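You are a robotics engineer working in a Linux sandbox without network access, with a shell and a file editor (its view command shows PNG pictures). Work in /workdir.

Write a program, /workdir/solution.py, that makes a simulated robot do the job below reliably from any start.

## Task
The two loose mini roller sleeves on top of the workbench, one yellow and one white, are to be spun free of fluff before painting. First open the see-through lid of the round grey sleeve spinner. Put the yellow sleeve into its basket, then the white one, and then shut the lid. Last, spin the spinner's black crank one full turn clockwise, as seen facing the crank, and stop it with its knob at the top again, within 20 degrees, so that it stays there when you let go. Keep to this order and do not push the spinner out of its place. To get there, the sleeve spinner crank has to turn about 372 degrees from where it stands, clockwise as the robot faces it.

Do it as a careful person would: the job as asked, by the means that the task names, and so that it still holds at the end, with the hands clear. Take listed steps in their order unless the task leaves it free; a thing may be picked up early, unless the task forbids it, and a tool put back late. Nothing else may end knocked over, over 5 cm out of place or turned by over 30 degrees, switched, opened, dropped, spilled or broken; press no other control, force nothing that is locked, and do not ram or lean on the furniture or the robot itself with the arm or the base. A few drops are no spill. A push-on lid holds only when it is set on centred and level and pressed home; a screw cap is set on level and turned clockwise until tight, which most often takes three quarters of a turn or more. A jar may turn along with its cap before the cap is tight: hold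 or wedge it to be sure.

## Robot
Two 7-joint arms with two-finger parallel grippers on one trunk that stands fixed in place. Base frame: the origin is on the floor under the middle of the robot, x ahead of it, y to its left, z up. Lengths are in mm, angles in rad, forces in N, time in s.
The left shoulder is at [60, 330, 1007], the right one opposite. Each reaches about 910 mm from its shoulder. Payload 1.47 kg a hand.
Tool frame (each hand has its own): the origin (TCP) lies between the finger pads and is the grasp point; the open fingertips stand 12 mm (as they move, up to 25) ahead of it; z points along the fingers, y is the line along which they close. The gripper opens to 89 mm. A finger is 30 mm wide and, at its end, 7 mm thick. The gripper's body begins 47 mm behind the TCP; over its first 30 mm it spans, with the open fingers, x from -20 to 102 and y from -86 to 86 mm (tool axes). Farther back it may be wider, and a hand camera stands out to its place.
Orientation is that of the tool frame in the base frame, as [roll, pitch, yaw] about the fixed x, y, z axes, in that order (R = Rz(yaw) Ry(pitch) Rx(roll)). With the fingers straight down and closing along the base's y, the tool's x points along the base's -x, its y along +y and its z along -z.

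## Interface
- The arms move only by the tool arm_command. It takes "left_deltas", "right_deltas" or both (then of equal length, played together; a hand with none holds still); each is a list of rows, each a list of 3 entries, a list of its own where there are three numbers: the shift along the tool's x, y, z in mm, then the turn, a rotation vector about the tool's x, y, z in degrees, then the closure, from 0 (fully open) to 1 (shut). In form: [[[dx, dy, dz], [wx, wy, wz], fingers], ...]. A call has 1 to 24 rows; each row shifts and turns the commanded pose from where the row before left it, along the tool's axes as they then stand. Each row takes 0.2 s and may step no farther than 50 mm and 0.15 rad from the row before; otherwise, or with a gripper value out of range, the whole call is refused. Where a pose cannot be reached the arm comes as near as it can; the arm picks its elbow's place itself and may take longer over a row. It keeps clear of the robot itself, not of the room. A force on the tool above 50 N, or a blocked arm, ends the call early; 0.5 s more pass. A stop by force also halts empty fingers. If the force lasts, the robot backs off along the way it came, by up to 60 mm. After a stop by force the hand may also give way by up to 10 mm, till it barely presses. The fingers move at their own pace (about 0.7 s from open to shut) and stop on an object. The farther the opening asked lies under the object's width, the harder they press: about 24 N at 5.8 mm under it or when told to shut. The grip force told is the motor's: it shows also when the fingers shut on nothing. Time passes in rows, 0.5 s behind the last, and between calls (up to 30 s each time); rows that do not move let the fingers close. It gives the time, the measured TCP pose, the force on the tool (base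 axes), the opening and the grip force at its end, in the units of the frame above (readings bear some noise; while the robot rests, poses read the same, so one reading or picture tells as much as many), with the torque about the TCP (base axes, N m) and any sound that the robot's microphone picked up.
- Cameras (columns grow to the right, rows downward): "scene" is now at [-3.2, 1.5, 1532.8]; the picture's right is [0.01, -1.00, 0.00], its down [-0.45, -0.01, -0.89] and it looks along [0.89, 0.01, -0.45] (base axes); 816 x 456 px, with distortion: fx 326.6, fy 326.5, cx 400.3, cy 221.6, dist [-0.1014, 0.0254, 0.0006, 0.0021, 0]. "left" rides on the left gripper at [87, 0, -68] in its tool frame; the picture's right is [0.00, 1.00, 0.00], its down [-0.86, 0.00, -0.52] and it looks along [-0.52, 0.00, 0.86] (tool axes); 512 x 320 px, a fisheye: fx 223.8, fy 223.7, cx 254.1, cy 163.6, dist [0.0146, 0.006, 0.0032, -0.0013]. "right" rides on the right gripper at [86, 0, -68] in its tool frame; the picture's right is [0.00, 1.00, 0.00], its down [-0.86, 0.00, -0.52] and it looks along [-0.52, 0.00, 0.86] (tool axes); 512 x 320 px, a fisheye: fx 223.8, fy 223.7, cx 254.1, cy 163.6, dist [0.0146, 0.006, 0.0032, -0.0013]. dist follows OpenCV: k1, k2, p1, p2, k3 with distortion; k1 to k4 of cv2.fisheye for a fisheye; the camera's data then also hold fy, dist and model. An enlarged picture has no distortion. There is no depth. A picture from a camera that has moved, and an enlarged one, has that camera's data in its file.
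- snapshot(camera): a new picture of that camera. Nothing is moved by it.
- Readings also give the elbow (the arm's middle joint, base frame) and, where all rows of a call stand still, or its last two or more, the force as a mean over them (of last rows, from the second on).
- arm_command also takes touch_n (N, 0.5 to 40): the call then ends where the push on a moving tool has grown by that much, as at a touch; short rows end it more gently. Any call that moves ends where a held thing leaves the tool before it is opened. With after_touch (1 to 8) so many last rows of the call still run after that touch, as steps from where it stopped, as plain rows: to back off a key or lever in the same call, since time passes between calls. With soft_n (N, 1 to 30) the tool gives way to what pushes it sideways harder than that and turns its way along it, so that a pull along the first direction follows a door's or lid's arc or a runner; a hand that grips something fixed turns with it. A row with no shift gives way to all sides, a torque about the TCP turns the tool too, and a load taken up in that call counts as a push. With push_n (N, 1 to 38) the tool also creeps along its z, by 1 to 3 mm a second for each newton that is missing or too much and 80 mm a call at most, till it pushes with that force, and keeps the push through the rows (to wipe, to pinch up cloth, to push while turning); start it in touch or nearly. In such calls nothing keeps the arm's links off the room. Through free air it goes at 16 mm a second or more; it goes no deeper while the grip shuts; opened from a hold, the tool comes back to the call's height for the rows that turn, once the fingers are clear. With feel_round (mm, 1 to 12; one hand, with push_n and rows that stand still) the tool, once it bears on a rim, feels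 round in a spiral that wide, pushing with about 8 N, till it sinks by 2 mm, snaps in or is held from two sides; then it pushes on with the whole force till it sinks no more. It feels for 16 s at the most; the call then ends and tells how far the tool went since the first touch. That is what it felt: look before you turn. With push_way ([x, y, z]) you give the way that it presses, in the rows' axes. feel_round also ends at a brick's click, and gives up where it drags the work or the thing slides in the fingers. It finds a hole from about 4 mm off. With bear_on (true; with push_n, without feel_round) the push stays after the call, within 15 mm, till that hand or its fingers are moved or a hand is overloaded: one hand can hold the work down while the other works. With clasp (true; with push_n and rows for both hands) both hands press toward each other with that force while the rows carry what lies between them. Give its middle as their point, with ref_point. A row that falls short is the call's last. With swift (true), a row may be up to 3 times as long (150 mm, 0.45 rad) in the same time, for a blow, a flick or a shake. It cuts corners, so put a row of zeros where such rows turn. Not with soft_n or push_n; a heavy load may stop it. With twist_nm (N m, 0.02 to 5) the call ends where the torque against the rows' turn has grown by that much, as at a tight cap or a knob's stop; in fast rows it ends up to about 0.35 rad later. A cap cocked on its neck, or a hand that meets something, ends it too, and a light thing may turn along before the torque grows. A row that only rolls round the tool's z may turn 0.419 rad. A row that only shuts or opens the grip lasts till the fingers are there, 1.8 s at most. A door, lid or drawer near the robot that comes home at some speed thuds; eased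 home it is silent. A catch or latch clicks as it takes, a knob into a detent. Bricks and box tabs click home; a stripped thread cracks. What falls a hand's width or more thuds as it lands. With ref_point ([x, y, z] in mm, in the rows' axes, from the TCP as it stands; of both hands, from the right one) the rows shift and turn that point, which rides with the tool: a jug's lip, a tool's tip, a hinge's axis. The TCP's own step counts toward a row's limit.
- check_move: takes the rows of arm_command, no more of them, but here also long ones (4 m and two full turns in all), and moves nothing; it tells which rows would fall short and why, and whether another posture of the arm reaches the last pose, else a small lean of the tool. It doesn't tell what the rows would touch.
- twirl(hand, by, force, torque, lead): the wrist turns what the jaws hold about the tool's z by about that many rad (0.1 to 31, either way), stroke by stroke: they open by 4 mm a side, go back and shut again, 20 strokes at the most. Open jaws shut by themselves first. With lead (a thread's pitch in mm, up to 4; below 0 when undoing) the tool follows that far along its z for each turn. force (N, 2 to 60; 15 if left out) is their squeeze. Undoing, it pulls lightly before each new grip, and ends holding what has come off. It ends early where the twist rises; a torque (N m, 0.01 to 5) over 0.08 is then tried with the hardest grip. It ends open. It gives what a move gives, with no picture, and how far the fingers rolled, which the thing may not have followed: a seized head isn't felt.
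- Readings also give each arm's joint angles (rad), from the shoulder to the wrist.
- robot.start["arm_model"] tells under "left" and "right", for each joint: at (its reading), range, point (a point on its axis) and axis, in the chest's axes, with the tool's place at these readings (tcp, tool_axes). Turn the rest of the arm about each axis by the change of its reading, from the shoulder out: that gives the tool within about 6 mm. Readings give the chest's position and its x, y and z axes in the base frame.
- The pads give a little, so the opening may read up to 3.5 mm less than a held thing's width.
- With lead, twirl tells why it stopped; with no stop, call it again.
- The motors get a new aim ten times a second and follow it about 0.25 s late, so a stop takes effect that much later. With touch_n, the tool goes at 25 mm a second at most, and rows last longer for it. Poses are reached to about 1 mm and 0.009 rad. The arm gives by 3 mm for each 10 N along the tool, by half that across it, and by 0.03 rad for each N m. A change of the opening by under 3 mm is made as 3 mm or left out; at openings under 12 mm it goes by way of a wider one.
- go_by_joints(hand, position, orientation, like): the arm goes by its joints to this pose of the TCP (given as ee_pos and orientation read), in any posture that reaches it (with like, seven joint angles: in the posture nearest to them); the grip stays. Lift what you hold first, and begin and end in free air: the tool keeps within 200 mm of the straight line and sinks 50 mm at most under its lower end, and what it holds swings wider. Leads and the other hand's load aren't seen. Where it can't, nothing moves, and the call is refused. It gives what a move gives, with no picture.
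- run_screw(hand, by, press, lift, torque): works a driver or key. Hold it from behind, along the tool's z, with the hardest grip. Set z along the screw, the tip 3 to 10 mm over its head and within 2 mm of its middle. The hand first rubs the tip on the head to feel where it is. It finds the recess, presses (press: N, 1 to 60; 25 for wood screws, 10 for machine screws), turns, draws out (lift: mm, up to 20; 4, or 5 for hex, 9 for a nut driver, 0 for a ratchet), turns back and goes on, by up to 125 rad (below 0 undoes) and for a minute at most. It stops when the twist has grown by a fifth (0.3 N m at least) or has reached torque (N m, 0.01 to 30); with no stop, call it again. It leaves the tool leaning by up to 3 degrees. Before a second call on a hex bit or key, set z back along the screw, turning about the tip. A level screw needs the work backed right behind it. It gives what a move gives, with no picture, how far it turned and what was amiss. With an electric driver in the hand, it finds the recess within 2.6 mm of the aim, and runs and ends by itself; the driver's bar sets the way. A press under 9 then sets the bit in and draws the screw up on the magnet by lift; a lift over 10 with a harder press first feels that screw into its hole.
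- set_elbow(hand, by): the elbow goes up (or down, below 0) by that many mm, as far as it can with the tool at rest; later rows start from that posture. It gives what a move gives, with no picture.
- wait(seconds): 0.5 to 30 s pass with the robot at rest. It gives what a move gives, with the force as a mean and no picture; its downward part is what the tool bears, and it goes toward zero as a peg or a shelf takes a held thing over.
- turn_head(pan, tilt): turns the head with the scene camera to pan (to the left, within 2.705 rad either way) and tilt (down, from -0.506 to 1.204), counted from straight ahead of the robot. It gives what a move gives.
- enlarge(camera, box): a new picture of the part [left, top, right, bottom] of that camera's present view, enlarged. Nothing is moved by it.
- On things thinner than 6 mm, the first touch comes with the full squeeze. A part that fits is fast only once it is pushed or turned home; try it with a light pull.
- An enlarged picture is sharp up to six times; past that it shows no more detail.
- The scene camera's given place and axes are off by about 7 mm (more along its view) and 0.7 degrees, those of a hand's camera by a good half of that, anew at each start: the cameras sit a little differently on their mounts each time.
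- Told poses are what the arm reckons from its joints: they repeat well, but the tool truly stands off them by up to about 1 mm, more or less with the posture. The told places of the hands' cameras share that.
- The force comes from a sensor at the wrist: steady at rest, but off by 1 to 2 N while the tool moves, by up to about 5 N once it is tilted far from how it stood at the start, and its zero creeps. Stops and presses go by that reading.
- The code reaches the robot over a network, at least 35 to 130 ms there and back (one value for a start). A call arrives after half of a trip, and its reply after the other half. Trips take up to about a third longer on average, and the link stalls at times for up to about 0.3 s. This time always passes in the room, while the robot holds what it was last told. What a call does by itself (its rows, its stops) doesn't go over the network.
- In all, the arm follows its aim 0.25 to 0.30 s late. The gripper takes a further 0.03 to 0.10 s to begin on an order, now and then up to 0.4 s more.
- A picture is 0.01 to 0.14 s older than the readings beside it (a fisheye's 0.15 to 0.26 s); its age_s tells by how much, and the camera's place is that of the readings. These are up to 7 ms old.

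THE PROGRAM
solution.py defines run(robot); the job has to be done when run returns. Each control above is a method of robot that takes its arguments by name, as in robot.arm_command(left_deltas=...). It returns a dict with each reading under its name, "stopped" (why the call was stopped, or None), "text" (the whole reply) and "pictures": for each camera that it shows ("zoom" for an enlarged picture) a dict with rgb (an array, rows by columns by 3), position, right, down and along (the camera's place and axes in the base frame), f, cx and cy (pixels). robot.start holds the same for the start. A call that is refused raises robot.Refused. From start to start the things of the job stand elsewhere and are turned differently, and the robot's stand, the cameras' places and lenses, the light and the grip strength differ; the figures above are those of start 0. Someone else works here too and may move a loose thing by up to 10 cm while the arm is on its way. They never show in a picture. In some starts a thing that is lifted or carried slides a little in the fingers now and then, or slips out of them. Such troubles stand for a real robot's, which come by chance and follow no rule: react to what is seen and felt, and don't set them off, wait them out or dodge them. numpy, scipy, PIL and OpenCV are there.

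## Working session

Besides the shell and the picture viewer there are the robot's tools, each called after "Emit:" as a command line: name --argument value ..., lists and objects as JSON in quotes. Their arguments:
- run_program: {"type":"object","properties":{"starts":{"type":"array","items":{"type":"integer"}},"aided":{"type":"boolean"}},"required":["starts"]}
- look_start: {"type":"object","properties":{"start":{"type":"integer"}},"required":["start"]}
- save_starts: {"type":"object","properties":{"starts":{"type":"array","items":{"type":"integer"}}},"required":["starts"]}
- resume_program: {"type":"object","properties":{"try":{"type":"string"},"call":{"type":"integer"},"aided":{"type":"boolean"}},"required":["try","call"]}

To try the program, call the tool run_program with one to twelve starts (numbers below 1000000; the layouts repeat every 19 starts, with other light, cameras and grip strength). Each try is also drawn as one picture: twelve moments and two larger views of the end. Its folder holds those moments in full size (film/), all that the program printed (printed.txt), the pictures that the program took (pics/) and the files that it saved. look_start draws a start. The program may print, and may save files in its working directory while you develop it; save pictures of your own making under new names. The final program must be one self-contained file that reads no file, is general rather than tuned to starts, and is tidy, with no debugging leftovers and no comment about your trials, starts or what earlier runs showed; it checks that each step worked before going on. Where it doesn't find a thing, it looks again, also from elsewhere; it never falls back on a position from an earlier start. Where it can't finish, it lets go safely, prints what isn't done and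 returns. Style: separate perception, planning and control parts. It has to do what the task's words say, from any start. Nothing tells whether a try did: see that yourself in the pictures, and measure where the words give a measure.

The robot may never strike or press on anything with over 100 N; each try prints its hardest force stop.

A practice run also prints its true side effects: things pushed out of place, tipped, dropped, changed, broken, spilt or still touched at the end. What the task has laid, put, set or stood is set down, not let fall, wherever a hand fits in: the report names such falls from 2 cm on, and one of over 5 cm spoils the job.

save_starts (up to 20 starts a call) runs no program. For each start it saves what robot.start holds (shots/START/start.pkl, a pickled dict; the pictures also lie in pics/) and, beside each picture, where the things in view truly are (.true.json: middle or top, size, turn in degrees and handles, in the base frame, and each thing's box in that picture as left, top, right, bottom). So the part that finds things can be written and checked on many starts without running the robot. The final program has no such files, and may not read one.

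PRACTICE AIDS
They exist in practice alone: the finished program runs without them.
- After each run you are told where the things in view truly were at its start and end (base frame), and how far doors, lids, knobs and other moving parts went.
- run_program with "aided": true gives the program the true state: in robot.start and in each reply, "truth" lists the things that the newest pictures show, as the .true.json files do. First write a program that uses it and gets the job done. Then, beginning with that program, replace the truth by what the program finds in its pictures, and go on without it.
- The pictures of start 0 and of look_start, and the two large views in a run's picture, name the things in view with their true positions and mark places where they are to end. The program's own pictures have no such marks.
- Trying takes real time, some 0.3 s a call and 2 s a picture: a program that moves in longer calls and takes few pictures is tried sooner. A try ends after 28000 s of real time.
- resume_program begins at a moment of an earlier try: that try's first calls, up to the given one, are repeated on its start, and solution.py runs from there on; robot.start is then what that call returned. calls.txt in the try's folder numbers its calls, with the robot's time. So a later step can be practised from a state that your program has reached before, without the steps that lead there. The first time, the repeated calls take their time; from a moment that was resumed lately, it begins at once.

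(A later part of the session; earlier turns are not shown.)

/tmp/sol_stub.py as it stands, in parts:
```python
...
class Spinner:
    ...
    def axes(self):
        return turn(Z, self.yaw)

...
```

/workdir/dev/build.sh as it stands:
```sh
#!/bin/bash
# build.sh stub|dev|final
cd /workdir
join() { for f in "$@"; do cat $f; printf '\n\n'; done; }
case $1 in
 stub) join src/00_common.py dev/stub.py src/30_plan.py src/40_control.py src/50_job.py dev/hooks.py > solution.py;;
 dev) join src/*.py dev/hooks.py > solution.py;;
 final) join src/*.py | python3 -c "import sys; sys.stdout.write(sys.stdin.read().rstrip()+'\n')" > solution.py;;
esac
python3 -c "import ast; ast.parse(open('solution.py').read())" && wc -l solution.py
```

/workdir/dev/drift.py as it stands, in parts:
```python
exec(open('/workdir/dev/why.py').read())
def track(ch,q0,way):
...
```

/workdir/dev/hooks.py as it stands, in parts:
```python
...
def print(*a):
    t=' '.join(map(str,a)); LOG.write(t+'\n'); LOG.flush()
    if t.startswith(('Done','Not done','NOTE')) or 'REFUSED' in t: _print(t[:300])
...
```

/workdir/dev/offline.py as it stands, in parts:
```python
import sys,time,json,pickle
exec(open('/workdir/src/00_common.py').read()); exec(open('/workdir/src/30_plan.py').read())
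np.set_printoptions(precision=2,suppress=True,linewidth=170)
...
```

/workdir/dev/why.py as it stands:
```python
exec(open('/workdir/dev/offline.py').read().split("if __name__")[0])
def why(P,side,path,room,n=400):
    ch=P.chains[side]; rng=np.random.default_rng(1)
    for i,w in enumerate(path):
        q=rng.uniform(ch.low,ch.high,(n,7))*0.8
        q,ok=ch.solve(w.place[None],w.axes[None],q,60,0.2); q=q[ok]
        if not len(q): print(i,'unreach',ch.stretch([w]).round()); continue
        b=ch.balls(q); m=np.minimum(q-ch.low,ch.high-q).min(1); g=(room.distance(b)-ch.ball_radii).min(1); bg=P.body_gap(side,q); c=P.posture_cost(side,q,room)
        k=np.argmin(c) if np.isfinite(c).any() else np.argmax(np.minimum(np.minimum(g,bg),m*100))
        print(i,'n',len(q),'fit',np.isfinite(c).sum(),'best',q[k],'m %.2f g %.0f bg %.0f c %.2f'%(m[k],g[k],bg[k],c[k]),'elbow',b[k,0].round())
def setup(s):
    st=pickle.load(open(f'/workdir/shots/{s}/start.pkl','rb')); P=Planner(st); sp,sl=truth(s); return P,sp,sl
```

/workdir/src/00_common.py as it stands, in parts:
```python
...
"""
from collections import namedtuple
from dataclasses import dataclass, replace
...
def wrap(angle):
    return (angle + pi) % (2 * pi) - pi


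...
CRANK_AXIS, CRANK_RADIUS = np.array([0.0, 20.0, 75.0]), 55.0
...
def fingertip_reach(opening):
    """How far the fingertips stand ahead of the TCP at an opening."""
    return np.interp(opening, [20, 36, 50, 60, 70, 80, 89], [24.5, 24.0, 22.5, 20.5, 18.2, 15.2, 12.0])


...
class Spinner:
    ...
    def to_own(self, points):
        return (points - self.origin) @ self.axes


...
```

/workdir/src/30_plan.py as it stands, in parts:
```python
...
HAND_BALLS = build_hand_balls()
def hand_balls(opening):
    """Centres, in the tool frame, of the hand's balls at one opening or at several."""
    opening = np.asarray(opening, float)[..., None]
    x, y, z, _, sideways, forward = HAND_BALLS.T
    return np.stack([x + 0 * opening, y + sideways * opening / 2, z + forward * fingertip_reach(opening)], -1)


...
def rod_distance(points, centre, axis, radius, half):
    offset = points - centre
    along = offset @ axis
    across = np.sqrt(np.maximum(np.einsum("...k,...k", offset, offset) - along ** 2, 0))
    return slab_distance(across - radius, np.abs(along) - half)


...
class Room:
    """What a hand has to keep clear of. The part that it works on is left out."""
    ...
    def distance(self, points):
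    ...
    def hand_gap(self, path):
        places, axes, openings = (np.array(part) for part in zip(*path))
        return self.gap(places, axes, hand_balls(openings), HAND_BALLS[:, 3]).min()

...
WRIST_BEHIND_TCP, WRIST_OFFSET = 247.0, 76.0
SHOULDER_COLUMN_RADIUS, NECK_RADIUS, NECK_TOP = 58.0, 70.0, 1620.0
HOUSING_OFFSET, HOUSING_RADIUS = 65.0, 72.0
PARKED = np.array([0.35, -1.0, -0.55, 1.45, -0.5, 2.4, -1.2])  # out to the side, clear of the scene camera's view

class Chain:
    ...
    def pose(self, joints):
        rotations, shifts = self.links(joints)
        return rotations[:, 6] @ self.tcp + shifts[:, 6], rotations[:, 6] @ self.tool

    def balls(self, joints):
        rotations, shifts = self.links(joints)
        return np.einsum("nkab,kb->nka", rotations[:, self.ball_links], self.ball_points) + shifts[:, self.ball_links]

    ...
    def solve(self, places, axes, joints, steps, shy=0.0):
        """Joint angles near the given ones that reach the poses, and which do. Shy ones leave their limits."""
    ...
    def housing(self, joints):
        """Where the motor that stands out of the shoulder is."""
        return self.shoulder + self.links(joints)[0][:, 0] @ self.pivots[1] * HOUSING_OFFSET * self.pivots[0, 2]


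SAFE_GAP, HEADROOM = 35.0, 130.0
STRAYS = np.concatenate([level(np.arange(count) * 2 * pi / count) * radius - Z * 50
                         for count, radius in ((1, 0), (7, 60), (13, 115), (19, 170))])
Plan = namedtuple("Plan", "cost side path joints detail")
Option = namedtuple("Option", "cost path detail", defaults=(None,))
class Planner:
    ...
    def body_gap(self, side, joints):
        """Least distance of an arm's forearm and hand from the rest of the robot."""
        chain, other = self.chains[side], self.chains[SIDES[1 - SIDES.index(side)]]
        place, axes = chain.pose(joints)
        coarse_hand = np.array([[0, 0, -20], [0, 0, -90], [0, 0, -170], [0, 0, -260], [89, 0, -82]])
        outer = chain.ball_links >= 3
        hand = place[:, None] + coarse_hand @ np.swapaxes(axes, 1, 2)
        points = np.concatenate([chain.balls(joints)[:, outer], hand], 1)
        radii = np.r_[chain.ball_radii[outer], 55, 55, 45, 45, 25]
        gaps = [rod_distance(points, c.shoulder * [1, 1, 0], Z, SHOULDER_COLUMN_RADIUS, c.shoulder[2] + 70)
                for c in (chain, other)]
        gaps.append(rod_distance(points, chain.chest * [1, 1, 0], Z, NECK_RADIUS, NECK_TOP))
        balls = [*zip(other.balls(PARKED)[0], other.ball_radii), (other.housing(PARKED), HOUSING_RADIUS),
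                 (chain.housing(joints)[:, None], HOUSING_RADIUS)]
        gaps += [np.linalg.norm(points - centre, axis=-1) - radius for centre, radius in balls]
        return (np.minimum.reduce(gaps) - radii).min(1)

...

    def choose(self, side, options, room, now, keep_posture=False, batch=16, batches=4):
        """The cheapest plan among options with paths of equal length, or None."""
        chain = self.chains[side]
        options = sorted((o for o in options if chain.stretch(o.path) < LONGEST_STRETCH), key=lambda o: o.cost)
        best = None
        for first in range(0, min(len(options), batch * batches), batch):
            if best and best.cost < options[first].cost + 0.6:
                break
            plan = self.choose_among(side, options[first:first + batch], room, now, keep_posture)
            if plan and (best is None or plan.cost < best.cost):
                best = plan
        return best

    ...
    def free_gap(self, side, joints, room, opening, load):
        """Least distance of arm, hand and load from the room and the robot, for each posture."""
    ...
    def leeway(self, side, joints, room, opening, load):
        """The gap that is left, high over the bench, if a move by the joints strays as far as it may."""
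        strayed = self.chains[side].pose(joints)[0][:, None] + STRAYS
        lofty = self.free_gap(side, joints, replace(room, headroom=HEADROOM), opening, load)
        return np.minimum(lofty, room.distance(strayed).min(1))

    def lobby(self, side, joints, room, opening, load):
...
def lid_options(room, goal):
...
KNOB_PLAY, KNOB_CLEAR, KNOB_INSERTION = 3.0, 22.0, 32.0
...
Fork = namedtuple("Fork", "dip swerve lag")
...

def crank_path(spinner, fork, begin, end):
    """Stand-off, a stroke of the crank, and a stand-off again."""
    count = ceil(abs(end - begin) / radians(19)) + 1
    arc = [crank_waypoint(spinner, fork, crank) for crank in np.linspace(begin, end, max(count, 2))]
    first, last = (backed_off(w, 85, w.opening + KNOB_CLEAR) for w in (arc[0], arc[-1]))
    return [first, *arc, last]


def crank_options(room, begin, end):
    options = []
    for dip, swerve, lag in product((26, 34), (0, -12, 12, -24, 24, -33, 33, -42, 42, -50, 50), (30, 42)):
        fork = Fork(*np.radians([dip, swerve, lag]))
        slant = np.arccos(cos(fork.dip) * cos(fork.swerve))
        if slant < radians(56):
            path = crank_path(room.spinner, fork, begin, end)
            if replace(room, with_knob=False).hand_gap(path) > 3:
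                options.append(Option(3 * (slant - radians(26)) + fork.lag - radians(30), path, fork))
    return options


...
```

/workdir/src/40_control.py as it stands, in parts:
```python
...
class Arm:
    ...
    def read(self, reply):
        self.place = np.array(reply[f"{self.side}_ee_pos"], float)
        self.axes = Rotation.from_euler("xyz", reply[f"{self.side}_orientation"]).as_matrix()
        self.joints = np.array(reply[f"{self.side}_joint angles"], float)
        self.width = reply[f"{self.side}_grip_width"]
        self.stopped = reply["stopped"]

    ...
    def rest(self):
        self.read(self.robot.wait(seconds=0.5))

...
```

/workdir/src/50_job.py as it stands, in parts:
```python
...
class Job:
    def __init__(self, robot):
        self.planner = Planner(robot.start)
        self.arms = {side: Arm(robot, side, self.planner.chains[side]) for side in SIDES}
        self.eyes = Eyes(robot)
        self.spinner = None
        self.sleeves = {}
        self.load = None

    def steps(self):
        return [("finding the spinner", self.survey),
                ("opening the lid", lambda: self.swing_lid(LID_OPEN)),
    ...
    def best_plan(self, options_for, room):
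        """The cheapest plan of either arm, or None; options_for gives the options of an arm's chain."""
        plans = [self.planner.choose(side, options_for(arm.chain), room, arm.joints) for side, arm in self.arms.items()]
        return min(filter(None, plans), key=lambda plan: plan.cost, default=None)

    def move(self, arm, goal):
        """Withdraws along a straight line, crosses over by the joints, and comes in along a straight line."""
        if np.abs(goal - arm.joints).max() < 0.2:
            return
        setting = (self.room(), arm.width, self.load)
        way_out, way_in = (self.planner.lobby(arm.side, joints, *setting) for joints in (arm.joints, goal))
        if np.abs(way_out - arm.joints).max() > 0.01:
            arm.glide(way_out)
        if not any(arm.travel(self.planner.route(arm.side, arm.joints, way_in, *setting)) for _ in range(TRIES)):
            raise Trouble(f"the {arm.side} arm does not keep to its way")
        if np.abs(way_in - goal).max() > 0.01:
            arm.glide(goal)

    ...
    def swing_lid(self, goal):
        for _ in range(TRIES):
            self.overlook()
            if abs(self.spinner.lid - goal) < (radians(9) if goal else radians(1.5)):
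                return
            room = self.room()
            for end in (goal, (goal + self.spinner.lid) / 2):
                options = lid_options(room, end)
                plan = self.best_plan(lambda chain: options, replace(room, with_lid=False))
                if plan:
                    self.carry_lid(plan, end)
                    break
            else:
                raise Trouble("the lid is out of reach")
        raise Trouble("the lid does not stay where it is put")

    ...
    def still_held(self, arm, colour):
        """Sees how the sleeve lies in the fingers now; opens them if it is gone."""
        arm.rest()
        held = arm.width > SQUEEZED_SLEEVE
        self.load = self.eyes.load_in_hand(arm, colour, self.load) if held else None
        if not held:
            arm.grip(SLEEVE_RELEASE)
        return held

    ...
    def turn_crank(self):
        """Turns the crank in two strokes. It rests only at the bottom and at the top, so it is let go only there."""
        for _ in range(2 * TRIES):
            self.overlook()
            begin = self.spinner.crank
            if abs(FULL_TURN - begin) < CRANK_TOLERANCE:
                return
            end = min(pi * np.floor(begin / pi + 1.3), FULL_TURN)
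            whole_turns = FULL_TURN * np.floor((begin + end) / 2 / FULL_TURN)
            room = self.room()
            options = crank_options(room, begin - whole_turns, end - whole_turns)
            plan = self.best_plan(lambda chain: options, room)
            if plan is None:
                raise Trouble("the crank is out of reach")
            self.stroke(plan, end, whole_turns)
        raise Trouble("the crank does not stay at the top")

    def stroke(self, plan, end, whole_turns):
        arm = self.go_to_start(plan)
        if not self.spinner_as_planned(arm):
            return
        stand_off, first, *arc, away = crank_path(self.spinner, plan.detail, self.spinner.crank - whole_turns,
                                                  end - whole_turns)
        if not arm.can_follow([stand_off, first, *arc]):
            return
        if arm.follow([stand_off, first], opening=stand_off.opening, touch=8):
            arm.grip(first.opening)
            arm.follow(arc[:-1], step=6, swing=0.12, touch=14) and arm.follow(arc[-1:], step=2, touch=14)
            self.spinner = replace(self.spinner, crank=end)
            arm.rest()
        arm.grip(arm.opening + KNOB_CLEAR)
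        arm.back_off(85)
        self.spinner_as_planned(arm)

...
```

```bash
cd /workdir && grep -h ARRIVED runs/015_*/log.txt | sort -t= -k3 -n | tail -25 | tr '\n' ';'; echo; cat runs/015_*/log.txt | grep -o "dq=[0-9.]*$" | cut -d= -f2 | python3 -c "
import sys,numpy as np
a=np.array([float(x) for x in sys.stdin]); print(len(a)); print(np.histogram(a,[0,.02,.05,.1,.2,.3,.5,1,5]))"; grep -n -E "PLAN|ARRIVED|check_move|stroke" runs/015_start13/log.txt | sed -n 18,52p | cut -c1-300
```

```text
ARRIVED dq=0.06 balls=5;ARRIVED dq=0.06 balls=5;ARRIVED dq=0.12 balls=5;ARRIVED dq=0.03 balls=6;ARRIVED dq=0.06 balls=6;ARRIVED dq=0.07 balls=6;ARRIVED dq=0.07 balls=6;ARRIVED dq=0.02 balls=7;ARRIVED dq=0.04 balls=7;ARRIVED dq=0.06 balls=7;ARRIVED dq=0.08 balls=7;ARRIVED dq=0.06 balls=8;ARRIVED dq=0.05 balls=9;ARRIVED dq=0.09 balls=9;ARRIVED dq=0.04 balls=11;ARRIVED dq=0.07 balls=11;ARRIVED dq=0.09 balls=12;ARRIVED dq=0.09 balls=14;ARRIVED dq=0.24 balls=15;ARRIVED dq=0.08 balls=16;ARRIVED dq=0.08 balls=18;ARRIVED dq=0.08 balls=19;ARRIVED dq=0.09 balls=20;ARRIVED dq=0.08 balls=23;ARRIVED dq=0.44 balls=127;
431
(array([151, 161,  90,  12,   3,   2,   4,   8]), array([0.  , 0.02, 0.05, 0.1 , 0.2 , 0.3 , 0.5 , 1.  , 5.  ]))
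117:PLAN right 0.59 (array([ 366., -575.,  977.]), array([-41.,   0.,   0.]), 25) [-1.07 -0.56  0.24  1.87  0.17  1.48 -0.1 ] [-1.04 -0.65  0.27  2.31  0.21  1.13 -0.13]
124:ARRIVED dq=0.07 balls=11
151:PLAN right 1.31 (10, array([0.99, 0.15, 0.  ]), 70.0) [ 0.38 -0.73 -0.16  2.41 -0.13  1.28  0.13] [ 0.38 -0.65 -0.2   2.63 -0.16  0.98  0.13]
159:ARRIVED dq=0.01 balls=1
172:PLAN right 0.62 (array([ 324., -545.,  977.]), array([-34.,   0.,   0.]), 7) [-1.2  -0.51  0.3   1.74  0.2   1.72 -0.28] [-1.17 -0.67  0.32  2.22  0.25  1.39 -0.33]
182:ARRIVED dq=0.09 balls=14
210:PLAN right 0.57 [20. 20.] [ 0.02 -1.26 -0.31  1.99 -0.79  1.17  0.4 ] [-0.16 -0.54  0.45  2.66 -1.5   1.28  0.61]
219:ARRIVED dq=0.04 balls=11
221:191 t=None cpu=17 check_move can_follow<carry_lid<swing_lid every row is in reach
239:PLAN left 2.7 [ 26. -42.  30.] [ 0.28  0.44  1.15  2.1   0.25 -0.27  2.17] [ 1.35  0.8  -0.24  1.66 -0.73 -0.58  0.66]
246:215 t=290.7 cpu=19 arm_command follow<glide<move<go_to_start<gts<stroke l p=[237.2, -317.1, 1053.0] F=[0.2, -0.4, -0.3] w=88.8 q=[ 0.28  0.45  1.16  2.1   0.3  -0.27  2.11]
247:216 t=291.5 cpu=19 arm_command follow<go_to_start<gts<stroke<turn_crank l p=[235.9, -316.3, 1053.1] F=[-0.1, -0.1, -0.4] w=72.0 q=[ 0.28  0.45  1.17  2.1   0.3  -0.27  2.12]
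248:ARRIVED dq=0.05 balls=5
249:217 t=None cpu=19 snapshot view<track_from_hand<spinner_as_planned<stroke<turn_crank lid-0.0 sl[365, -575, 1027]t0 sl[325, -544, 1027]t0 crank167.9 sp[350, -555, 994]y135.0
250:218 t=None cpu=19 check_move can_follow<stroke<turn_crank left hand would fall short: row 8, 9, 10, 11, 12, 13 (row 8: the arm would meet the other arm; short by 16.0 mm and 0.314 rad; another posture of the arm reaches the last pose)
260:PLAN left 2.62 [ 26. -42.  30.] [ 0.28  0.45  1.16  2.1   0.29 -0.27  2.13] [ 1.34  0.8  -0.21  1.67 -0.72 -0.57  0.63]
266:233 t=316.5 cpu=21 arm_command follow<glide<move<go_to_start<gts<stroke l p=[235.9, -316.0, 1052.6] F=[0.1, 0.1, -0.3] w=72.0 q=[ 0.27  0.46  1.19  2.1   0.34 -0.27  2.08]
267:234 t=317.3 cpu=21 arm_command follow<go_to_start<gts<stroke<turn_crank l p=[235.6, -316.0, 1053.9] F=[0.1, -0.1, -0.1] w=72.0 q=[ 0.27  0.45  1.19  2.1   0.34 -0.27  2.08]
268:ARRIVED dq=0.05 balls=5
269:235 t=None cpu=21 snapshot view<track_from_hand<spinner_as_planned<stroke<turn_crank lid-0.0 sl[365, -575, 1027]t0 sl[325, -544, 1027]t0 crank167.9 sp[350, -555, 994]y135.0
270:236 t=None cpu=21 check_move can_follow<stroke<turn_crank left hand would fall short: row 8, 9, 10, 11, 12 (row 8: the arm would meet the other arm; short by 15.0 mm and 0.297 rad; another posture of the arm reaches the last pose)
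280:PLAN left 2.65 [ 26. -42.  30.] [ 0.28  0.44  1.16  2.1   0.28 -0.27  2.15] [ 1.34  0.8  -0.23  1.66 -0.72 -0.58  0.64]
287:252 t=343.0 cpu=24 arm_command follow<glide<move<go_to_start<gts<stroke l p=[237.1, -315.9, 1053.1] F=[0.0, 0.1, -0.3] w=72.0 q=[ 0.28  0.45  1.17  2.1   0.33 -0.27  2.09]
288:253 t=343.8 cpu=24 arm_command follow<go_to_start<gts<stroke<turn_crank l p=[235.0, -317.3, 1053.3] F=[0.0, 0.1, -0.2] w=72.0 q=[ 0.29  0.45  1.16  2.1   0.33 -0.27  2.1 ]
289:ARRIVED dq=0.06 balls=6
290:254 t=None cpu=24 snapshot view<track_from_hand<spinner_as_planned<stroke<turn_crank lid-0.0 sl[365, -575, 1027]t0 sl[325, -544, 1027]t0 crank167.9 sp[350, -555, 994]y135.0
291:255 t=None cpu=24 check_move can_follow<stroke<turn_crank left hand would fall short: row 8, 9, 10, 11, 12 (row 8: the arm would meet the other arm; short by 15.0 mm and 0.297 rad; another posture of the arm reaches the last pose)
301:PLAN left 2.6 [ 26. -42.  30.] [ 0.28  0.45  1.17  2.1   0.32 -0.27  2.1 ] [ 1.32  0.79 -0.2   1.67 -0.71 -0.57  0.61]
307:270 t=370.2 cpu=27 arm_command follow<glide<move<go_to_start<gts<stroke l p=[236.4, -316.0, 1052.7] F=[-0.2, -0.5, -0.4] w=72.0 q=[ 0.27  0.46  1.19  2.09  0.4  -0.27  2.02]
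308:271 t=371.0 cpu=27 arm_command follow<go_to_start<gts<stroke<turn_crank l p=[236.3, -315.9, 1052.6] F=[-0.1, 0.1, -0.3] w=72.0 q=[ 0.27  0.46  1.19  2.09  0.4  -0.27  2.02]
309:ARRIVED dq=0.08 balls=7
310:272 t=None cpu=27 snapshot view<track_from_hand<spinner_as_planned<stroke<turn_crank lid-0.0 sl[365, -575, 1027]t0 sl[325, -544, 1027]t0 crank167.9 sp[350, -555, 994]y135.0
311:273 t=None cpu=27 check_move can_follow<stroke<turn_crank left hand would fall short: row 8, 9, 10, 11, 12, 13 (row 8: the arm would meet the other arm; short by 16.0 mm and 0.314 rad; another posture of the arm reaches the last pose)
321:PLAN left 2.61 [ 26. -42.  30.] [ 0.28  0.45  1.16  2.1   0.3  -0.27  2.13] [ 1.33  0.8  -0.21  1.67 -0.72 -0.57  0.63]
327:288 t=395.6 cpu=29 arm_command follow<glide<move<go_to_start<gts<stroke l p=[235.7, -315.7, 1052.8] F=[-0.2, 0.3, 0.2] w=72.0 q=[ 0.28  0.45  1.17  2.1   0.34 -0.26  2.08]
```

```bash
cd /workdir && cat > /tmp/a.py <<'E'
exec(open('/workdir/dev/why.py').read())
P,sp,sl=setup(13); ch=P.chains['left']; o=P.chains['right']
room=Room(sp)
def show(fork,q,b=-12,e=180):
    path=crank_path(sp,Fork(*np.radians(fork)),radians(b),radians(e)); q=np.array(q)[None]
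    for i,w in enumerate(path):
        q,ok=ch.solve(w.place[None],w.axes[None],q,10); B=ch.balls(q)[0]
        h=np.linalg.norm(B-o.housing(PARKED),axis=1)-ch.ball_radii-72
        c=rod_distance(B,o.shoulder*[1,1,0],Z,58,1077)-ch.ball_radii
        hb=w.place+hand_balls(w.opening)@w.axes.T
        print(i+1,q[0],'body',P.body_gap('left',q).round(),'hous',h.min().round(),h.argmin(),'col',c.min().round(),'hand-col',(rod_distance(hb,o.shoulder*[1,1,0],Z,58,1077)-HAND_BALLS[:,3]).min().round(),'hand-hous',(np.linalg.norm(hb-o.housing(PARKED),axis=1)-HAND_BALLS[:,3]-72).min().round(),B[1].round())
show([26,-42,30],[0.28,0.45,1.17,2.1,0.3,-0.27,2.12])
for d,s,l in product((26,34,42),(-33,-42,-50,-58),(30,42,55)):
  out=[]
  for b,e in ((-12,180),(180,360)):
    fork=Fork(*np.radians([d,s,l])); path=crank_path(sp,fork,radians(b),radians(e)); g=replace(room,with_knob=False).hand_gap(path)
    p=P.choose('left',[Option(0,path)],room,PARKED)
    out.append((round(g),p and round(p.cost,2),p and P.body_gap('left',p.joints).min().round()))
  print(d,s,l,out)
E
python3 /tmp/a.py; python3 - <<'E'
import glob,re
for f in sorted(glob.glob('/workdir/runs/015_*/log.txt')):
    L=open(f).read().split('\n'); prev={}; plan=''
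    for i,l in enumerate(L):
        if l.startswith('PLAN'): plan=l
        m=re.search(r' ([lr]) p=(\[.*?\]).*q=(\[.*?\])',l)
        d=re.search(r'dq=([0-9.]+)$',l)
        if d and m and float(d.group(1))>0.45:
            print(f[14:-8],l.split()[0], 'from',prev.get(m.group(1))[1:],'to',m.groups()[1:],d.group(1),l.split()[4][-20:])
        if m: prev[m.group(1)]=m.groups()
E
```

```text
1 [ 0.28  0.45  1.16  2.1   0.3  -0.27  2.12] body [35.] hous 125.0 8 col 159.0 hand-col 60.0 hand-hous 58.0 [ 174.  -72. 1109.]
2 [ 0.72  0.63  0.78  1.8   0.34 -0.25  2.07] body [56.] hous 56.0 8 col 81.0 hand-col 52.0 hand-hous 75.0 [ 175. -150. 1074.]
3 [ 0.82  0.62  0.67  1.77  0.22 -0.25  1.92] body [43.] hous 43.0 8 col 71.0 hand-col 48.0 hand-hous 70.0 [ 171. -157. 1070.]
4 [ 0.92  0.63  0.56  1.73  0.1  -0.25  1.78] body [28.] hous 28.0 8 col 62.0 hand-col 39.0 hand-hous 71.0 [ 170. -166. 1060.]
5 [ 1.    0.66  0.46  1.69 -0.02 -0.25  1.62] body [15.] hous 15.0 8 col 56.0 hand-col 25.0 hand-hous 60.0 [ 171. -175. 1046.]
6 [ 1.07  0.69  0.37  1.66 -0.14 -0.27  1.47] body [8.] hous 8.0 8 col 54.0 hand-col 18.0 hand-hous 47.0 [ 176. -182. 1031.]
7 [ 1.12  0.72  0.28  1.64 -0.27 -0.3   1.32] body [10.] hous 10.0 8 col 57.0 hand-col 14.0 hand-hous 43.0 [ 184. -185. 1016.]
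8 [ 1.18  0.75  0.19  1.62 -0.39 -0.33  1.17] body [19.] hous 19.0 8 col 64.0 hand-col 15.0 hand-hous 41.0 [ 193. -187. 1001.]
9 [ 1.23  0.77  0.09  1.6  -0.5  -0.37  1.02] body [22.] hous 36.0 8 col 75.0 hand-col 24.0 hand-hous 39.0 [ 206. -185.  987.]
10 [ 1.28  0.8  -0.02  1.6  -0.59 -0.43  0.87] body [21.] hous 58.0 8 col 90.0 hand-col 33.0 hand-hous 40.0 [ 221. -181.  975.]
11 [ 1.33  0.81 -0.13  1.62 -0.65 -0.49  0.73] body [12.] hous 80.0 8 col 110.0 hand-col 30.0 hand-hous 42.0 [ 236. -172.  966.]
12 [ 1.35  0.81 -0.19  1.64 -0.69 -0.54  0.64] body [10.] hous 98.0 10 col 128.0 hand-col 35.0 hand-hous 52.0 [ 250. -161.  962.]
13 [ 1.33  0.8  -0.21  1.67 -0.72 -0.57  0.62] body [17.] hous 113.0 10 col 145.0 hand-col 45.0 hand-hous 65.0 [ 262. -151.  962.]
14 [ 1.39  0.54 -0.31  2.02 -0.72 -0.67  0.57] body [23.] hous 153.0 8 col 202.0 hand-col 41.0 hand-hous 43.0 [255. -74. 997.]
26 -33 30 [(5, None, None), (5, np.float64(2.18), np.float64(14.0))]
26 -33 42 [(5, None, None), (5, np.float64(1.96), np.float64(6.0))]
26 -33 55 [(5, None, None), (5, None, None)]
26 -42 30 [(5, None, None), (5, np.float64(1.22), np.float64(14.0))]
26 -42 42 [(5, np.float64(1.42), np.float64(11.0)), (5, np.float64(1.26), np.float64(16.0))]
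26 -42 55 [(5, None, None), (5, np.float64(1.5), np.float64(14.0))]
26 -50 30 [(5, np.float64(1.67), np.float64(34.0)), (5, np.float64(0.91), np.float64(40.0))]
26 -50 42 [(5, np.float64(1.35), np.float64(16.0)), (5, np.float64(0.7), np.float64(43.0))]
26 -50 55 [(5, np.float64(1.42), np.float64(26.0)), (5, np.float64(1.18), np.float64(33.0))]
26 -58 30 [(5, np.float64(0.95), np.float64(33.0)), (5, np.float64(1.0), np.float64(69.0))]
26 -58 42 [(5, np.float64(0.86), np.float64(34.0)), (5, np.float64(1.3), np.float64(42.0))]
26 -58 55 [(5, np.float64(1.05), np.float64(35.0)), (5, np.float64(1.36), np.float64(52.0))]
34 -33 30 [(4, None, None), (4, np.float64(1.51), np.float64(8.0))]
34 -33 42 [(4, None, None), (4, np.float64(1.61), np.float64(6.0))]
34 -33 55 [(4, None, None), (4, None, None)]
34 -42 30 [(5, np.float64(1.33), np.float64(23.0)), (5, np.float64(0.96), np.float64(31.0))]
34 -42 42 [(5, np.float64(1.3), np.float64(23.0)), (5, np.float64(1.04), np.float64(25.0))]
34 -42 55 [(5, np.float64(1.44), np.float64(12.0)), (5, np.float64(1.2), np.float64(15.0))]
34 -50 30 [(5, np.float64(0.88), np.float64(36.0)), (5, np.float64(0.49), np.float64(50.0))]
34 -50 42 [(5, np.float64(0.88), np.float64(33.0)), (5, np.float64(0.59), np.float64(43.0))]
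34 -50 55 [(5, np.float64(1.04), np.float64(35.0)), (4, np.float64(0.78), np.float64(33.0))]
34 -58 30 [(5, np.float64(0.57), np.float64(47.0)), (5, np.float64(0.74), np.float64(67.0))]
34 -58 42 [(5, np.float64(0.67), np.float64(42.0)), (5, np.float64(0.53), np.float64(61.0))]
34 -58 55 [(6, np.float64(0.59), np.float64(46.0)), (5, np.float64(1.32), np.float64(51.0))]
42 -33 30 [(5, None, None), (5, np.float64(1.13), np.float64(16.0))]
42 -33 42 [(5, None, None), (5, np.float64(1.3), np.float64(8.0))]
42 -33 55 [(5, None, None), (5, None, None)]
42 -42 30 [(5, np.float64(0.98), np.float64(27.0)), (5, np.float64(0.8), np.float64(32.0))]
42 -42 42 [(6, np.float64(0.98), np.float64(27.0)), (5, np.float64(0.94), np.float64(25.0))]
42 -42 55 [(6, np.float64(0.98), np.float64(26.0)), (5, np.float64(1.12), np.float64(16.0))]
42 -50 30 [(5, np.float64(0.74), np.float64(39.0)), (5, np.float64(0.49), np.float64(47.0))]
42 -50 42 [(5, np.float64(0.75), np.float64(37.0)), (5, np.float64(0.61), np.float64(41.0))]
42 -50 55 [(5, np.float64(0.76), np.float64(36.0)), (5, np.float64(0.79), np.float64(32.0))]
42 -58 30 [(-1, np.float64(0.51), np.float64(49.0)), (5, np.float64(0.74), np.float64(61.0))]
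42 -58 42 [(-1, np.float64(0.58), np.float64(45.0)), (5, np.float64(0.41), np.float64(57.0))]
42 -58 55 [(-1, np.float64(0.56), np.float64(46.0)), (5, np.float64(0.44), np.float64(48.0))]
015_start13 69 from ('[14.4, -655.4, 1490.8]', '[-0.04 -1.11 -0.26  1.59 -1.05  1.49 -0.08]') to ('[-123.2, -637.5, 1247.6]', '[-0.97 -0.5  -1.08  1.52  0.25  1.87 -1.74]') 0.99 ><move<park<overlook
015_start13 71 from ('[-75.6, -521.8, 1317.3]', '[-0.69 -0.77 -0.99  1.31  0.28  2.29 -2.27]') to ('[-180.4, -485.2, 1236.2]', '[-0.25 -1.2  -1.02  1.12  0.07  2.61 -2.77]') 0.51 ><move<park<overlook
015_start13 131 from ('[-46.4, -507.7, 1294.3]', '[ 0.2  -1.03 -0.38  1.25 -0.46  2.71 -1.26]') to ('[-150.5, -366.2, 1301.2]', '[ 0.47 -1.15  0.48  1.02 -0.21  2.86 -0.62]') 0.71 move<go_to_start<gts
015_start13 183 from ('[-44.5, -507.3, 1295.4]', '[ 0.19 -1.03 -0.37  1.26 -0.47  2.7  -1.27]') to ('[-271.6, -700.0, 1246.5]', '[-0.24 -0.58 -1.97  1.06  0.44  1.86 -1.15]') 1.27 move<go_to_start<gts
015_start4 12 from ('[289.8, 496.6, 1331.7]', '[ 0.31 -0.83 -0.26  1.72 -0.53  1.75 -0.34]') to ('[448.9, 293.1, 1326.4]', '[ 1.83 -0.95 -0.44  1.89 -1.45  1.98  0.97]') 1.47 move<go_to_start<gts
015_start4 35 from ('[269.2, -476.6, 1356.1]', '[ 0.31 -0.7  -0.13  1.57 -0.65  1.97 -0.48]') to ('[441.3, -252.7, 1346.8]', '[ 2.03 -0.6  -0.62  1.62 -1.49  2.22  0.51]') 1.70 move<go_to_start<gts
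015_start4 197 from ('[282.2, -509.3, 1303.7]', '[ 0.49 -0.9  -0.32  1.77 -0.64  1.84 -1.35]') to ('[413.5, -300.9, 1303.1]', '[ 1.73 -1.01 -0.35  2.02 -1.36  1.99 -1.16]') 1.07 move<go_to_start<gts
015_start5 12 from ('[298.0, 484.8, 1354.4]', '[ 0.33 -0.74 -0.2   1.63 -0.6   1.81 -0.25]') to ('[470.7, 246.2, 1350.0]', '[ 1.48 -0.58 -0.44  1.75 -1.24  1.7   0.96]') 1.09 move<go_to_start<gts
015_start6 12 from ('[290.6, 486.4, 1345.4]', '[ 0.29 -0.79 -0.21  1.68 -0.56  1.78 -0.29]') to ('[456.6, 265.1, 1341.3]', '[ 1.74 -0.79 -0.47  1.83 -1.4   1.88  0.99]') 1.42 move<go_to_start<gts
015_start8 12 from ('[308.1, 509.5, 1343.2]', '[ 0.34 -0.73 -0.28  1.64 -0.59  1.77 -0.3 ]') to ('[497.4, 290.4, 1341.6]', '[ 1.87 -0.82 -0.59  1.75 -1.52  1.92  0.94]') 1.45 move<go_to_start<gts
015_start8 199 from ('[74.0, -576.7, 1267.6]', '[ 0.34 -0.99 -0.56  1.45 -0.5   2.39 -1.21]') to ('[326.3, -417.2, 1266.3]', '[-1.1  -0.57  0.4   1.61 -2.89 -1.39  0.93]') 3.02 move<go_to_start<gts
015_start8 201 from ('[443.7, -229.3, 1285.5]', '[-0.66 -0.68  0.37  1.89 -2.39 -0.83  0.34]') to ('[431.7, -94.3, 1333.8]', '[-0.09 -0.73  0.41  2.02 -2.69 -0.23  0.6 ]') 0.82 move<go_to_start<gts
```

```bash
cd /workdir && python3 - <<'E'
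s=open('src/30_plan.py').read()
s=s.replace("""SHOULDER_COLUMN_RADIUS, NECK_RADIUS, NECK_TOP = 58.0, 70.0, 1620.0
HOUSING_OFFSET, HOUSING_RADIUS = 65.0, 72.0
""","""NECK_RADIUS, NECK_TOP, HOUSING_OFFSET, HOUSING_RADIUS = 70.0, 1620.0, 65.0, 76.0
OWN_SHOULDER_RADIUS, OTHER_SHOULDER_RADIUS = 58.0, 76.0
COARSE_HAND = np.array([[0, 0, -20, 55], [0, 0, -90, 55], [0, 0, -170, 45], [0, 0, -260, 45], [89, 0, -82, 25],
                        [-45, 0, -100, 20]])
""")
s=s.replace("""        coarse_hand = np.array([[0, 0, -20], [0, 0, -90], [0, 0, -170], [0, 0, -260], [89, 0, -82]])
""","")
s=s.replace("coarse_hand @ np","COARSE_HAND[:, :3] @ np").replace("np.r_[chain.ball_radii[outer], 55, 55, 45, 45, 25]","np.r_[chain.ball_radii[outer], COARSE_HAND[:, 3]]")
s=s.replace("""        gaps = [rod_distance(points, c.shoulder * [1, 1, 0], Z, SHOULDER_COLUMN_RADIUS, c.shoulder[2] + 70)
                for c in (chain, other)]
""","""        gaps = [rod_distance(points, shoulder * [1, 1, 0], Z, radius, shoulder[2] + 70) for shoulder, radius
                in ((chain.shoulder, OWN_SHOULDER_RADIUS), (other.shoulder, OTHER_SHOULDER_RADIUS))]
""")
s=s.replace("""        strayed = self.chains[side].pose(joints)[0][:, None] + STRAYS
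        lofty = self.free_gap(side, joints, replace(room, headroom=HEADROOM), opening, load)
        return np.minimum(lofty, room.distance(strayed).min(1))
""","""        place = self.chains[side].pose(joints)[0]
        return np.minimum.reduce([self.free_gap(side, joints, replace(room, headroom=HEADROOM), opening, load),
                                  room.distance(place[:, None] + STRAYS).min(1), place[:, 0] - HINDMOST])
""")
s=s.replace("SAFE_GAP, HEADROOM = 35.0, 130.0","SAFE_GAP, HEADROOM, HINDMOST = 35.0, 130.0, -70.0").replace("((1, 0), (7, 60), (13, 115), (19, 170))","((1, 0), (7, 50), (13, 95), (19, 140))")
s=s.replace("product((26, 34), (0, -12, 12, -24, 24, -33, 33, -42, 42, -50, 50), (30, 42)):","product((26, 34, 42), (0, -12, 12, -24, 24, -33, 33, -42, 42, -50, 50), (30, 42)):").replace("if slant < radians(56):","if slant < radians(60):")
s=s.replace("options.append(Option(3 * (slant - radians(26)) + fork.lag","options.append(Option(2 * (slant - radians(26)) + fork.lag")
s=s.replace("batch=16, batches=4","batch=16, batches=5")
open('src/30_plan.py','w').write(s)
E
python3 dev/offline.py 13 18 0 2 | grep -v "360 None\|lid None\|crank -12 360" | cut -c1-200
```

```text
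== 13 [ 346.78 -559.07  880.  ]
left crank -12 180 (np.float64(2.44), array([ 34., -50.,  30.]), array([0.79, 0.23, 0.53, 1.87, 0.98, 0.26, 1.56]), array([ 0.38,  0.65,  0.9 ,  2.  , -0.57, -0.14, -0.12])) 0.6
left crank 180 360 (np.float64(1.92), array([ 34., -50.,  30.]), array([ 0.41,  0.62,  1.05,  1.99,  0.6 , -0.14, -1.19]), array([ 0.15,  0.61,  1.24,  1.89, -0.56,  0.14, -2.71])) 0.8
right lid (np.float64(0.64), array([20., 20.]), array([ 0.08, -0.53,  0.51,  2.64, -1.31,  1.51,  0.58]), array([ 0.07, -1.28, -0.31,  1.99, -0.84,  1.2 ,  0.43])) 0.3Traceback (most recent call last):
  File "/workdir/dev/offline.py", line 16, in <module>
    if p: t=time.time(); print('   route',len(P.route(side,now,p.joints[0],room,89)),round(time.time()-t,1))
                                              ~~~~~~~^^^^^^^^^^^^^^^^^^^^^^^^^^^^^^
TypeError: Planner.route() missing 1 required positional argument: 'load'
```

```bash
cd /workdir && sed -i '/   route/d' dev/offline.py && python3 - <<'E'
s=open('src/50_job.py').read()
s=s.replace('''        self.load = None

    def steps''','''        self.load = None
        self.tried = Counter()

    def steps''',1)
s=s.replace('''    def move(self, arm, goal):''','''    def fresh_plan(self, options, room, purpose):
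        """Like best_plan, but an option that has been tried for this purpose before costs more."""
        options = [o._replace(cost=o.cost + self.tried[purpose, tuple(o.detail)]) for o in options]
        plan = self.best_plan(lambda chain: options, room)
        if plan:
            self.tried[purpose, tuple(plan.detail)] += 1
        return plan

    def move(self, arm, goal):''')
s=s.replace('''                options = lid_options(room, end)
                plan = self.best_plan(lambda chain: options, replace(room, with_lid=False))
''','''                plan = self.fresh_plan(lid_options(room, end), replace(room, with_lid=False), ("lid", goal))
''')
s=s.replace('''            options = crank_options(room, begin - whole_turns, end - whole_turns)
            plan = self.best_plan(lambda chain: options, room)
''','''            plan = self.fresh_plan(crank_options(room, begin - whole_turns, end - whole_turns), room, ("crank", end))
''')
s=s.replace('''            self.spinner = replace(self.spinner, crank=end)
            arm.rest()
''','''            arm.rest()
            self.spinner = replace(self.spinner, crank=crank_at(self.spinner, arm.pose, (self.spinner.crank + end) / 2))
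''')
open('src/50_job.py','w').write(s)
s=open('src/30_plan.py').read()
s=s.replace('''def crank_path(''','''def crank_at(spinner, waypoint, near):
    """The angle of a crank whose knob lies between the fingertips."""
    tips = waypoint.place + waypoint.axes[:, 2] * (fingertip_reach(waypoint.opening) - KNOB_INSERTION / 2)
    _, left, up = spinner.to_own(tips) - CRANK_AXIS
    return near + wrap(np.arctan2(-left, up) - near)


def crank_path(''')
open('src/30_plan.py','w').write(s)
s=open('src/00_common.py').read()
s=s.replace("from collections import namedtuple","from collections import Counter, namedtuple")
open('src/00_common.py','w').write(s)
E
python3 dev/offline.py 13 18 0 2 | grep -v "360 None\|lid None\|crank -12 360" | cut -c1-200; dev/build.sh stub
```

```text
== 13 [ 346.78 -559.07  880.  ]
left crank -12 180 (np.float64(2.44), array([ 34., -50.,  30.]), array([0.79, 0.23, 0.53, 1.87, 0.98, 0.26, 1.56]), array([ 0.38,  0.65,  0.9 ,  2.  , -0.57, -0.14, -0.12])) 0.6
left crank 180 360 (np.float64(1.92), array([ 34., -50.,  30.]), array([ 0.41,  0.62,  1.05,  1.99,  0.6 , -0.14, -1.19]), array([ 0.15,  0.61,  1.24,  1.89, -0.56,  0.14, -2.71])) 0.7
right lid (np.float64(0.64), array([20., 20.]), array([ 0.08, -0.53,  0.51,  2.64, -1.31,  1.51,  0.58]), array([ 0.07, -1.28, -0.31,  1.99, -0.84,  1.2 ,  0.43])) 0.3
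right crank -12 180 (np.float64(3.18), array([ 34., -50.,  30.]), array([ 1.66, -0.68, -0.59,  2.37, -0.63,  2.32,  0.  ]), array([ 0.85, -0.48, -0.01,  2.68, -0.54,  1.78,  2.62])) 0.8
== 18 [594.07 381.78 880.  ]
left lid (np.float64(1.42), array([65.,  8.]), array([-1.74, -0.59,  0.49,  2.69,  1.74,  1.8 , -0.58]), array([-2.08, -1.39,  0.62,  1.17,  1.05,  1.24,  0.31])) 0.2
left crank -12 180 (np.float64(0.93), array([ 34., -12.,  30.]), array([ 0.42, -0.22,  0.57,  2.37,  2.18, -1.17,  1.73]), array([ 0.41,  0.06,  0.67,  2.55,  1.95, -1.14, -0.61])) 0.5
left crank 180 360 (np.float64(0.49), array([26., 12., 30.]), array([ 0.85, -0.03,  0.09,  2.41, -1.  ,  1.48,  2.44]), array([ 0.96, -0.2 ,  0.01,  2.3 , -0.98,  1.66, -0.41])) 0.4
right crank -12 180 (np.float64(0.43), array([ 26., -12.,  30.]), array([ 0.96,  0.12,  0.2 ,  2.  , -1.62,  0.53, -0.94]), array([ 0.73,  0.3 ,  0.45,  2.06, -1.99,  0.64,  2.23])) 0.5
right crank 180 360 (np.float64(0.87), array([34.,  0., 30.]), array([ 0.61,  0.49,  0.78,  2.  ,  1.19, -0.69, -1.1 ]), array([ 0.33,  0.56,  1.25,  1.72,  1.55, -0.87,  0.94])) 0.4
== 0 [ 640. -100.  880.]
left crank -12 180 (np.float64(1.42), array([42.,  0., 30.]), array([ 0.82,  0.38,  0.61,  1.57,  2.04, -1.29,  1.42]), array([ 0.71,  0.56,  0.78,  1.78,  1.8 , -1.26, -1.07])) 1.0
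left crank 180 360 (np.float64(0.8), array([ 34., -12.,  30.]), array([ 1.05, -0.09,  0.03,  2.41, -1.5 ,  0.69,  2.06]), array([ 1.07, -0.27,  0.04,  2.33, -1.19,  0.76, -0.93])) 0.4
right lid (np.float64(0.41), array([8., 8.]), array([ 1.53,  0.21, -0.59,  1.98, -1.76,  1.12,  0.66]), array([ 1.13, -0.73, -0.58,  1.99, -1.44,  0.67,  1.16])) 0.3
right crank -12 180 (np.float64(0.64), array([ 34., -12.,  30.]), array([ 1.36, -0.42, -0.18,  2.43, -1.14,  1.23, -0.95]), array([ 1.29, -0.29, -0.2 ,  2.59, -1.29,  1.05,  2.14])) 0.5
right crank 180 360 (np.float64(1.24), array([34., 12., 30.]), array([ 1.66, -0.18, -0.41,  2.78,  1.43, -0.87, -0.66]), array([ 1.63, -0.4 , -0.34,  2.5 ,  1.81, -0.98,  1.36])) 0.7
== 2 [ 690. -150.  880.]
left crank -12 180 (np.float64(0.91), array([ 34., -12.,  30.]), array([ 0.67,  0.4 ,  0.74,  1.72,  1.76, -1.11,  1.48]), array([ 0.75,  0.56,  0.65,  1.87,  1.53, -1.09, -1.01])) 0.4
left crank 180 360 (np.float64(0.44), array([26.,  0., 30.]), array([ 0.73,  0.3 ,  0.51,  2.06, -1.56,  1.12,  2.22]), array([ 0.71,  0.12,  0.52,  2.  , -1.37,  1.1 , -0.66])) 0.4
right lid (np.float64(0.58), array([8., 8.]), array([ 1.42,  0.18, -0.63,  2.01, -1.88,  0.99,  0.71]), array([ 0.89, -0.52, -0.68,  1.91, -1.14,  0.32,  0.95])) 0.3
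right crank -12 180 (np.float64(0.41), array([ 26., -12.,  30.]), array([ 0.49, -0.52,  0.39,  2.59, -1.2 ,  0.82, -0.95]), array([ 0.48, -0.3 ,  0.4 ,  2.69, -1.52,  0.83,  2.3 ])) 0.5
right crank 180 360 (np.float64(0.84), array([ 34., -12.,  30.]), array([ 0.75,  0.15,  0.39,  2.41,  1.73, -1.01, -0.72]), array([ 0.74, -0.04,  0.36,  2.18,  2.  , -1.06,  1.43])) 0.4
1232 solution.py
```

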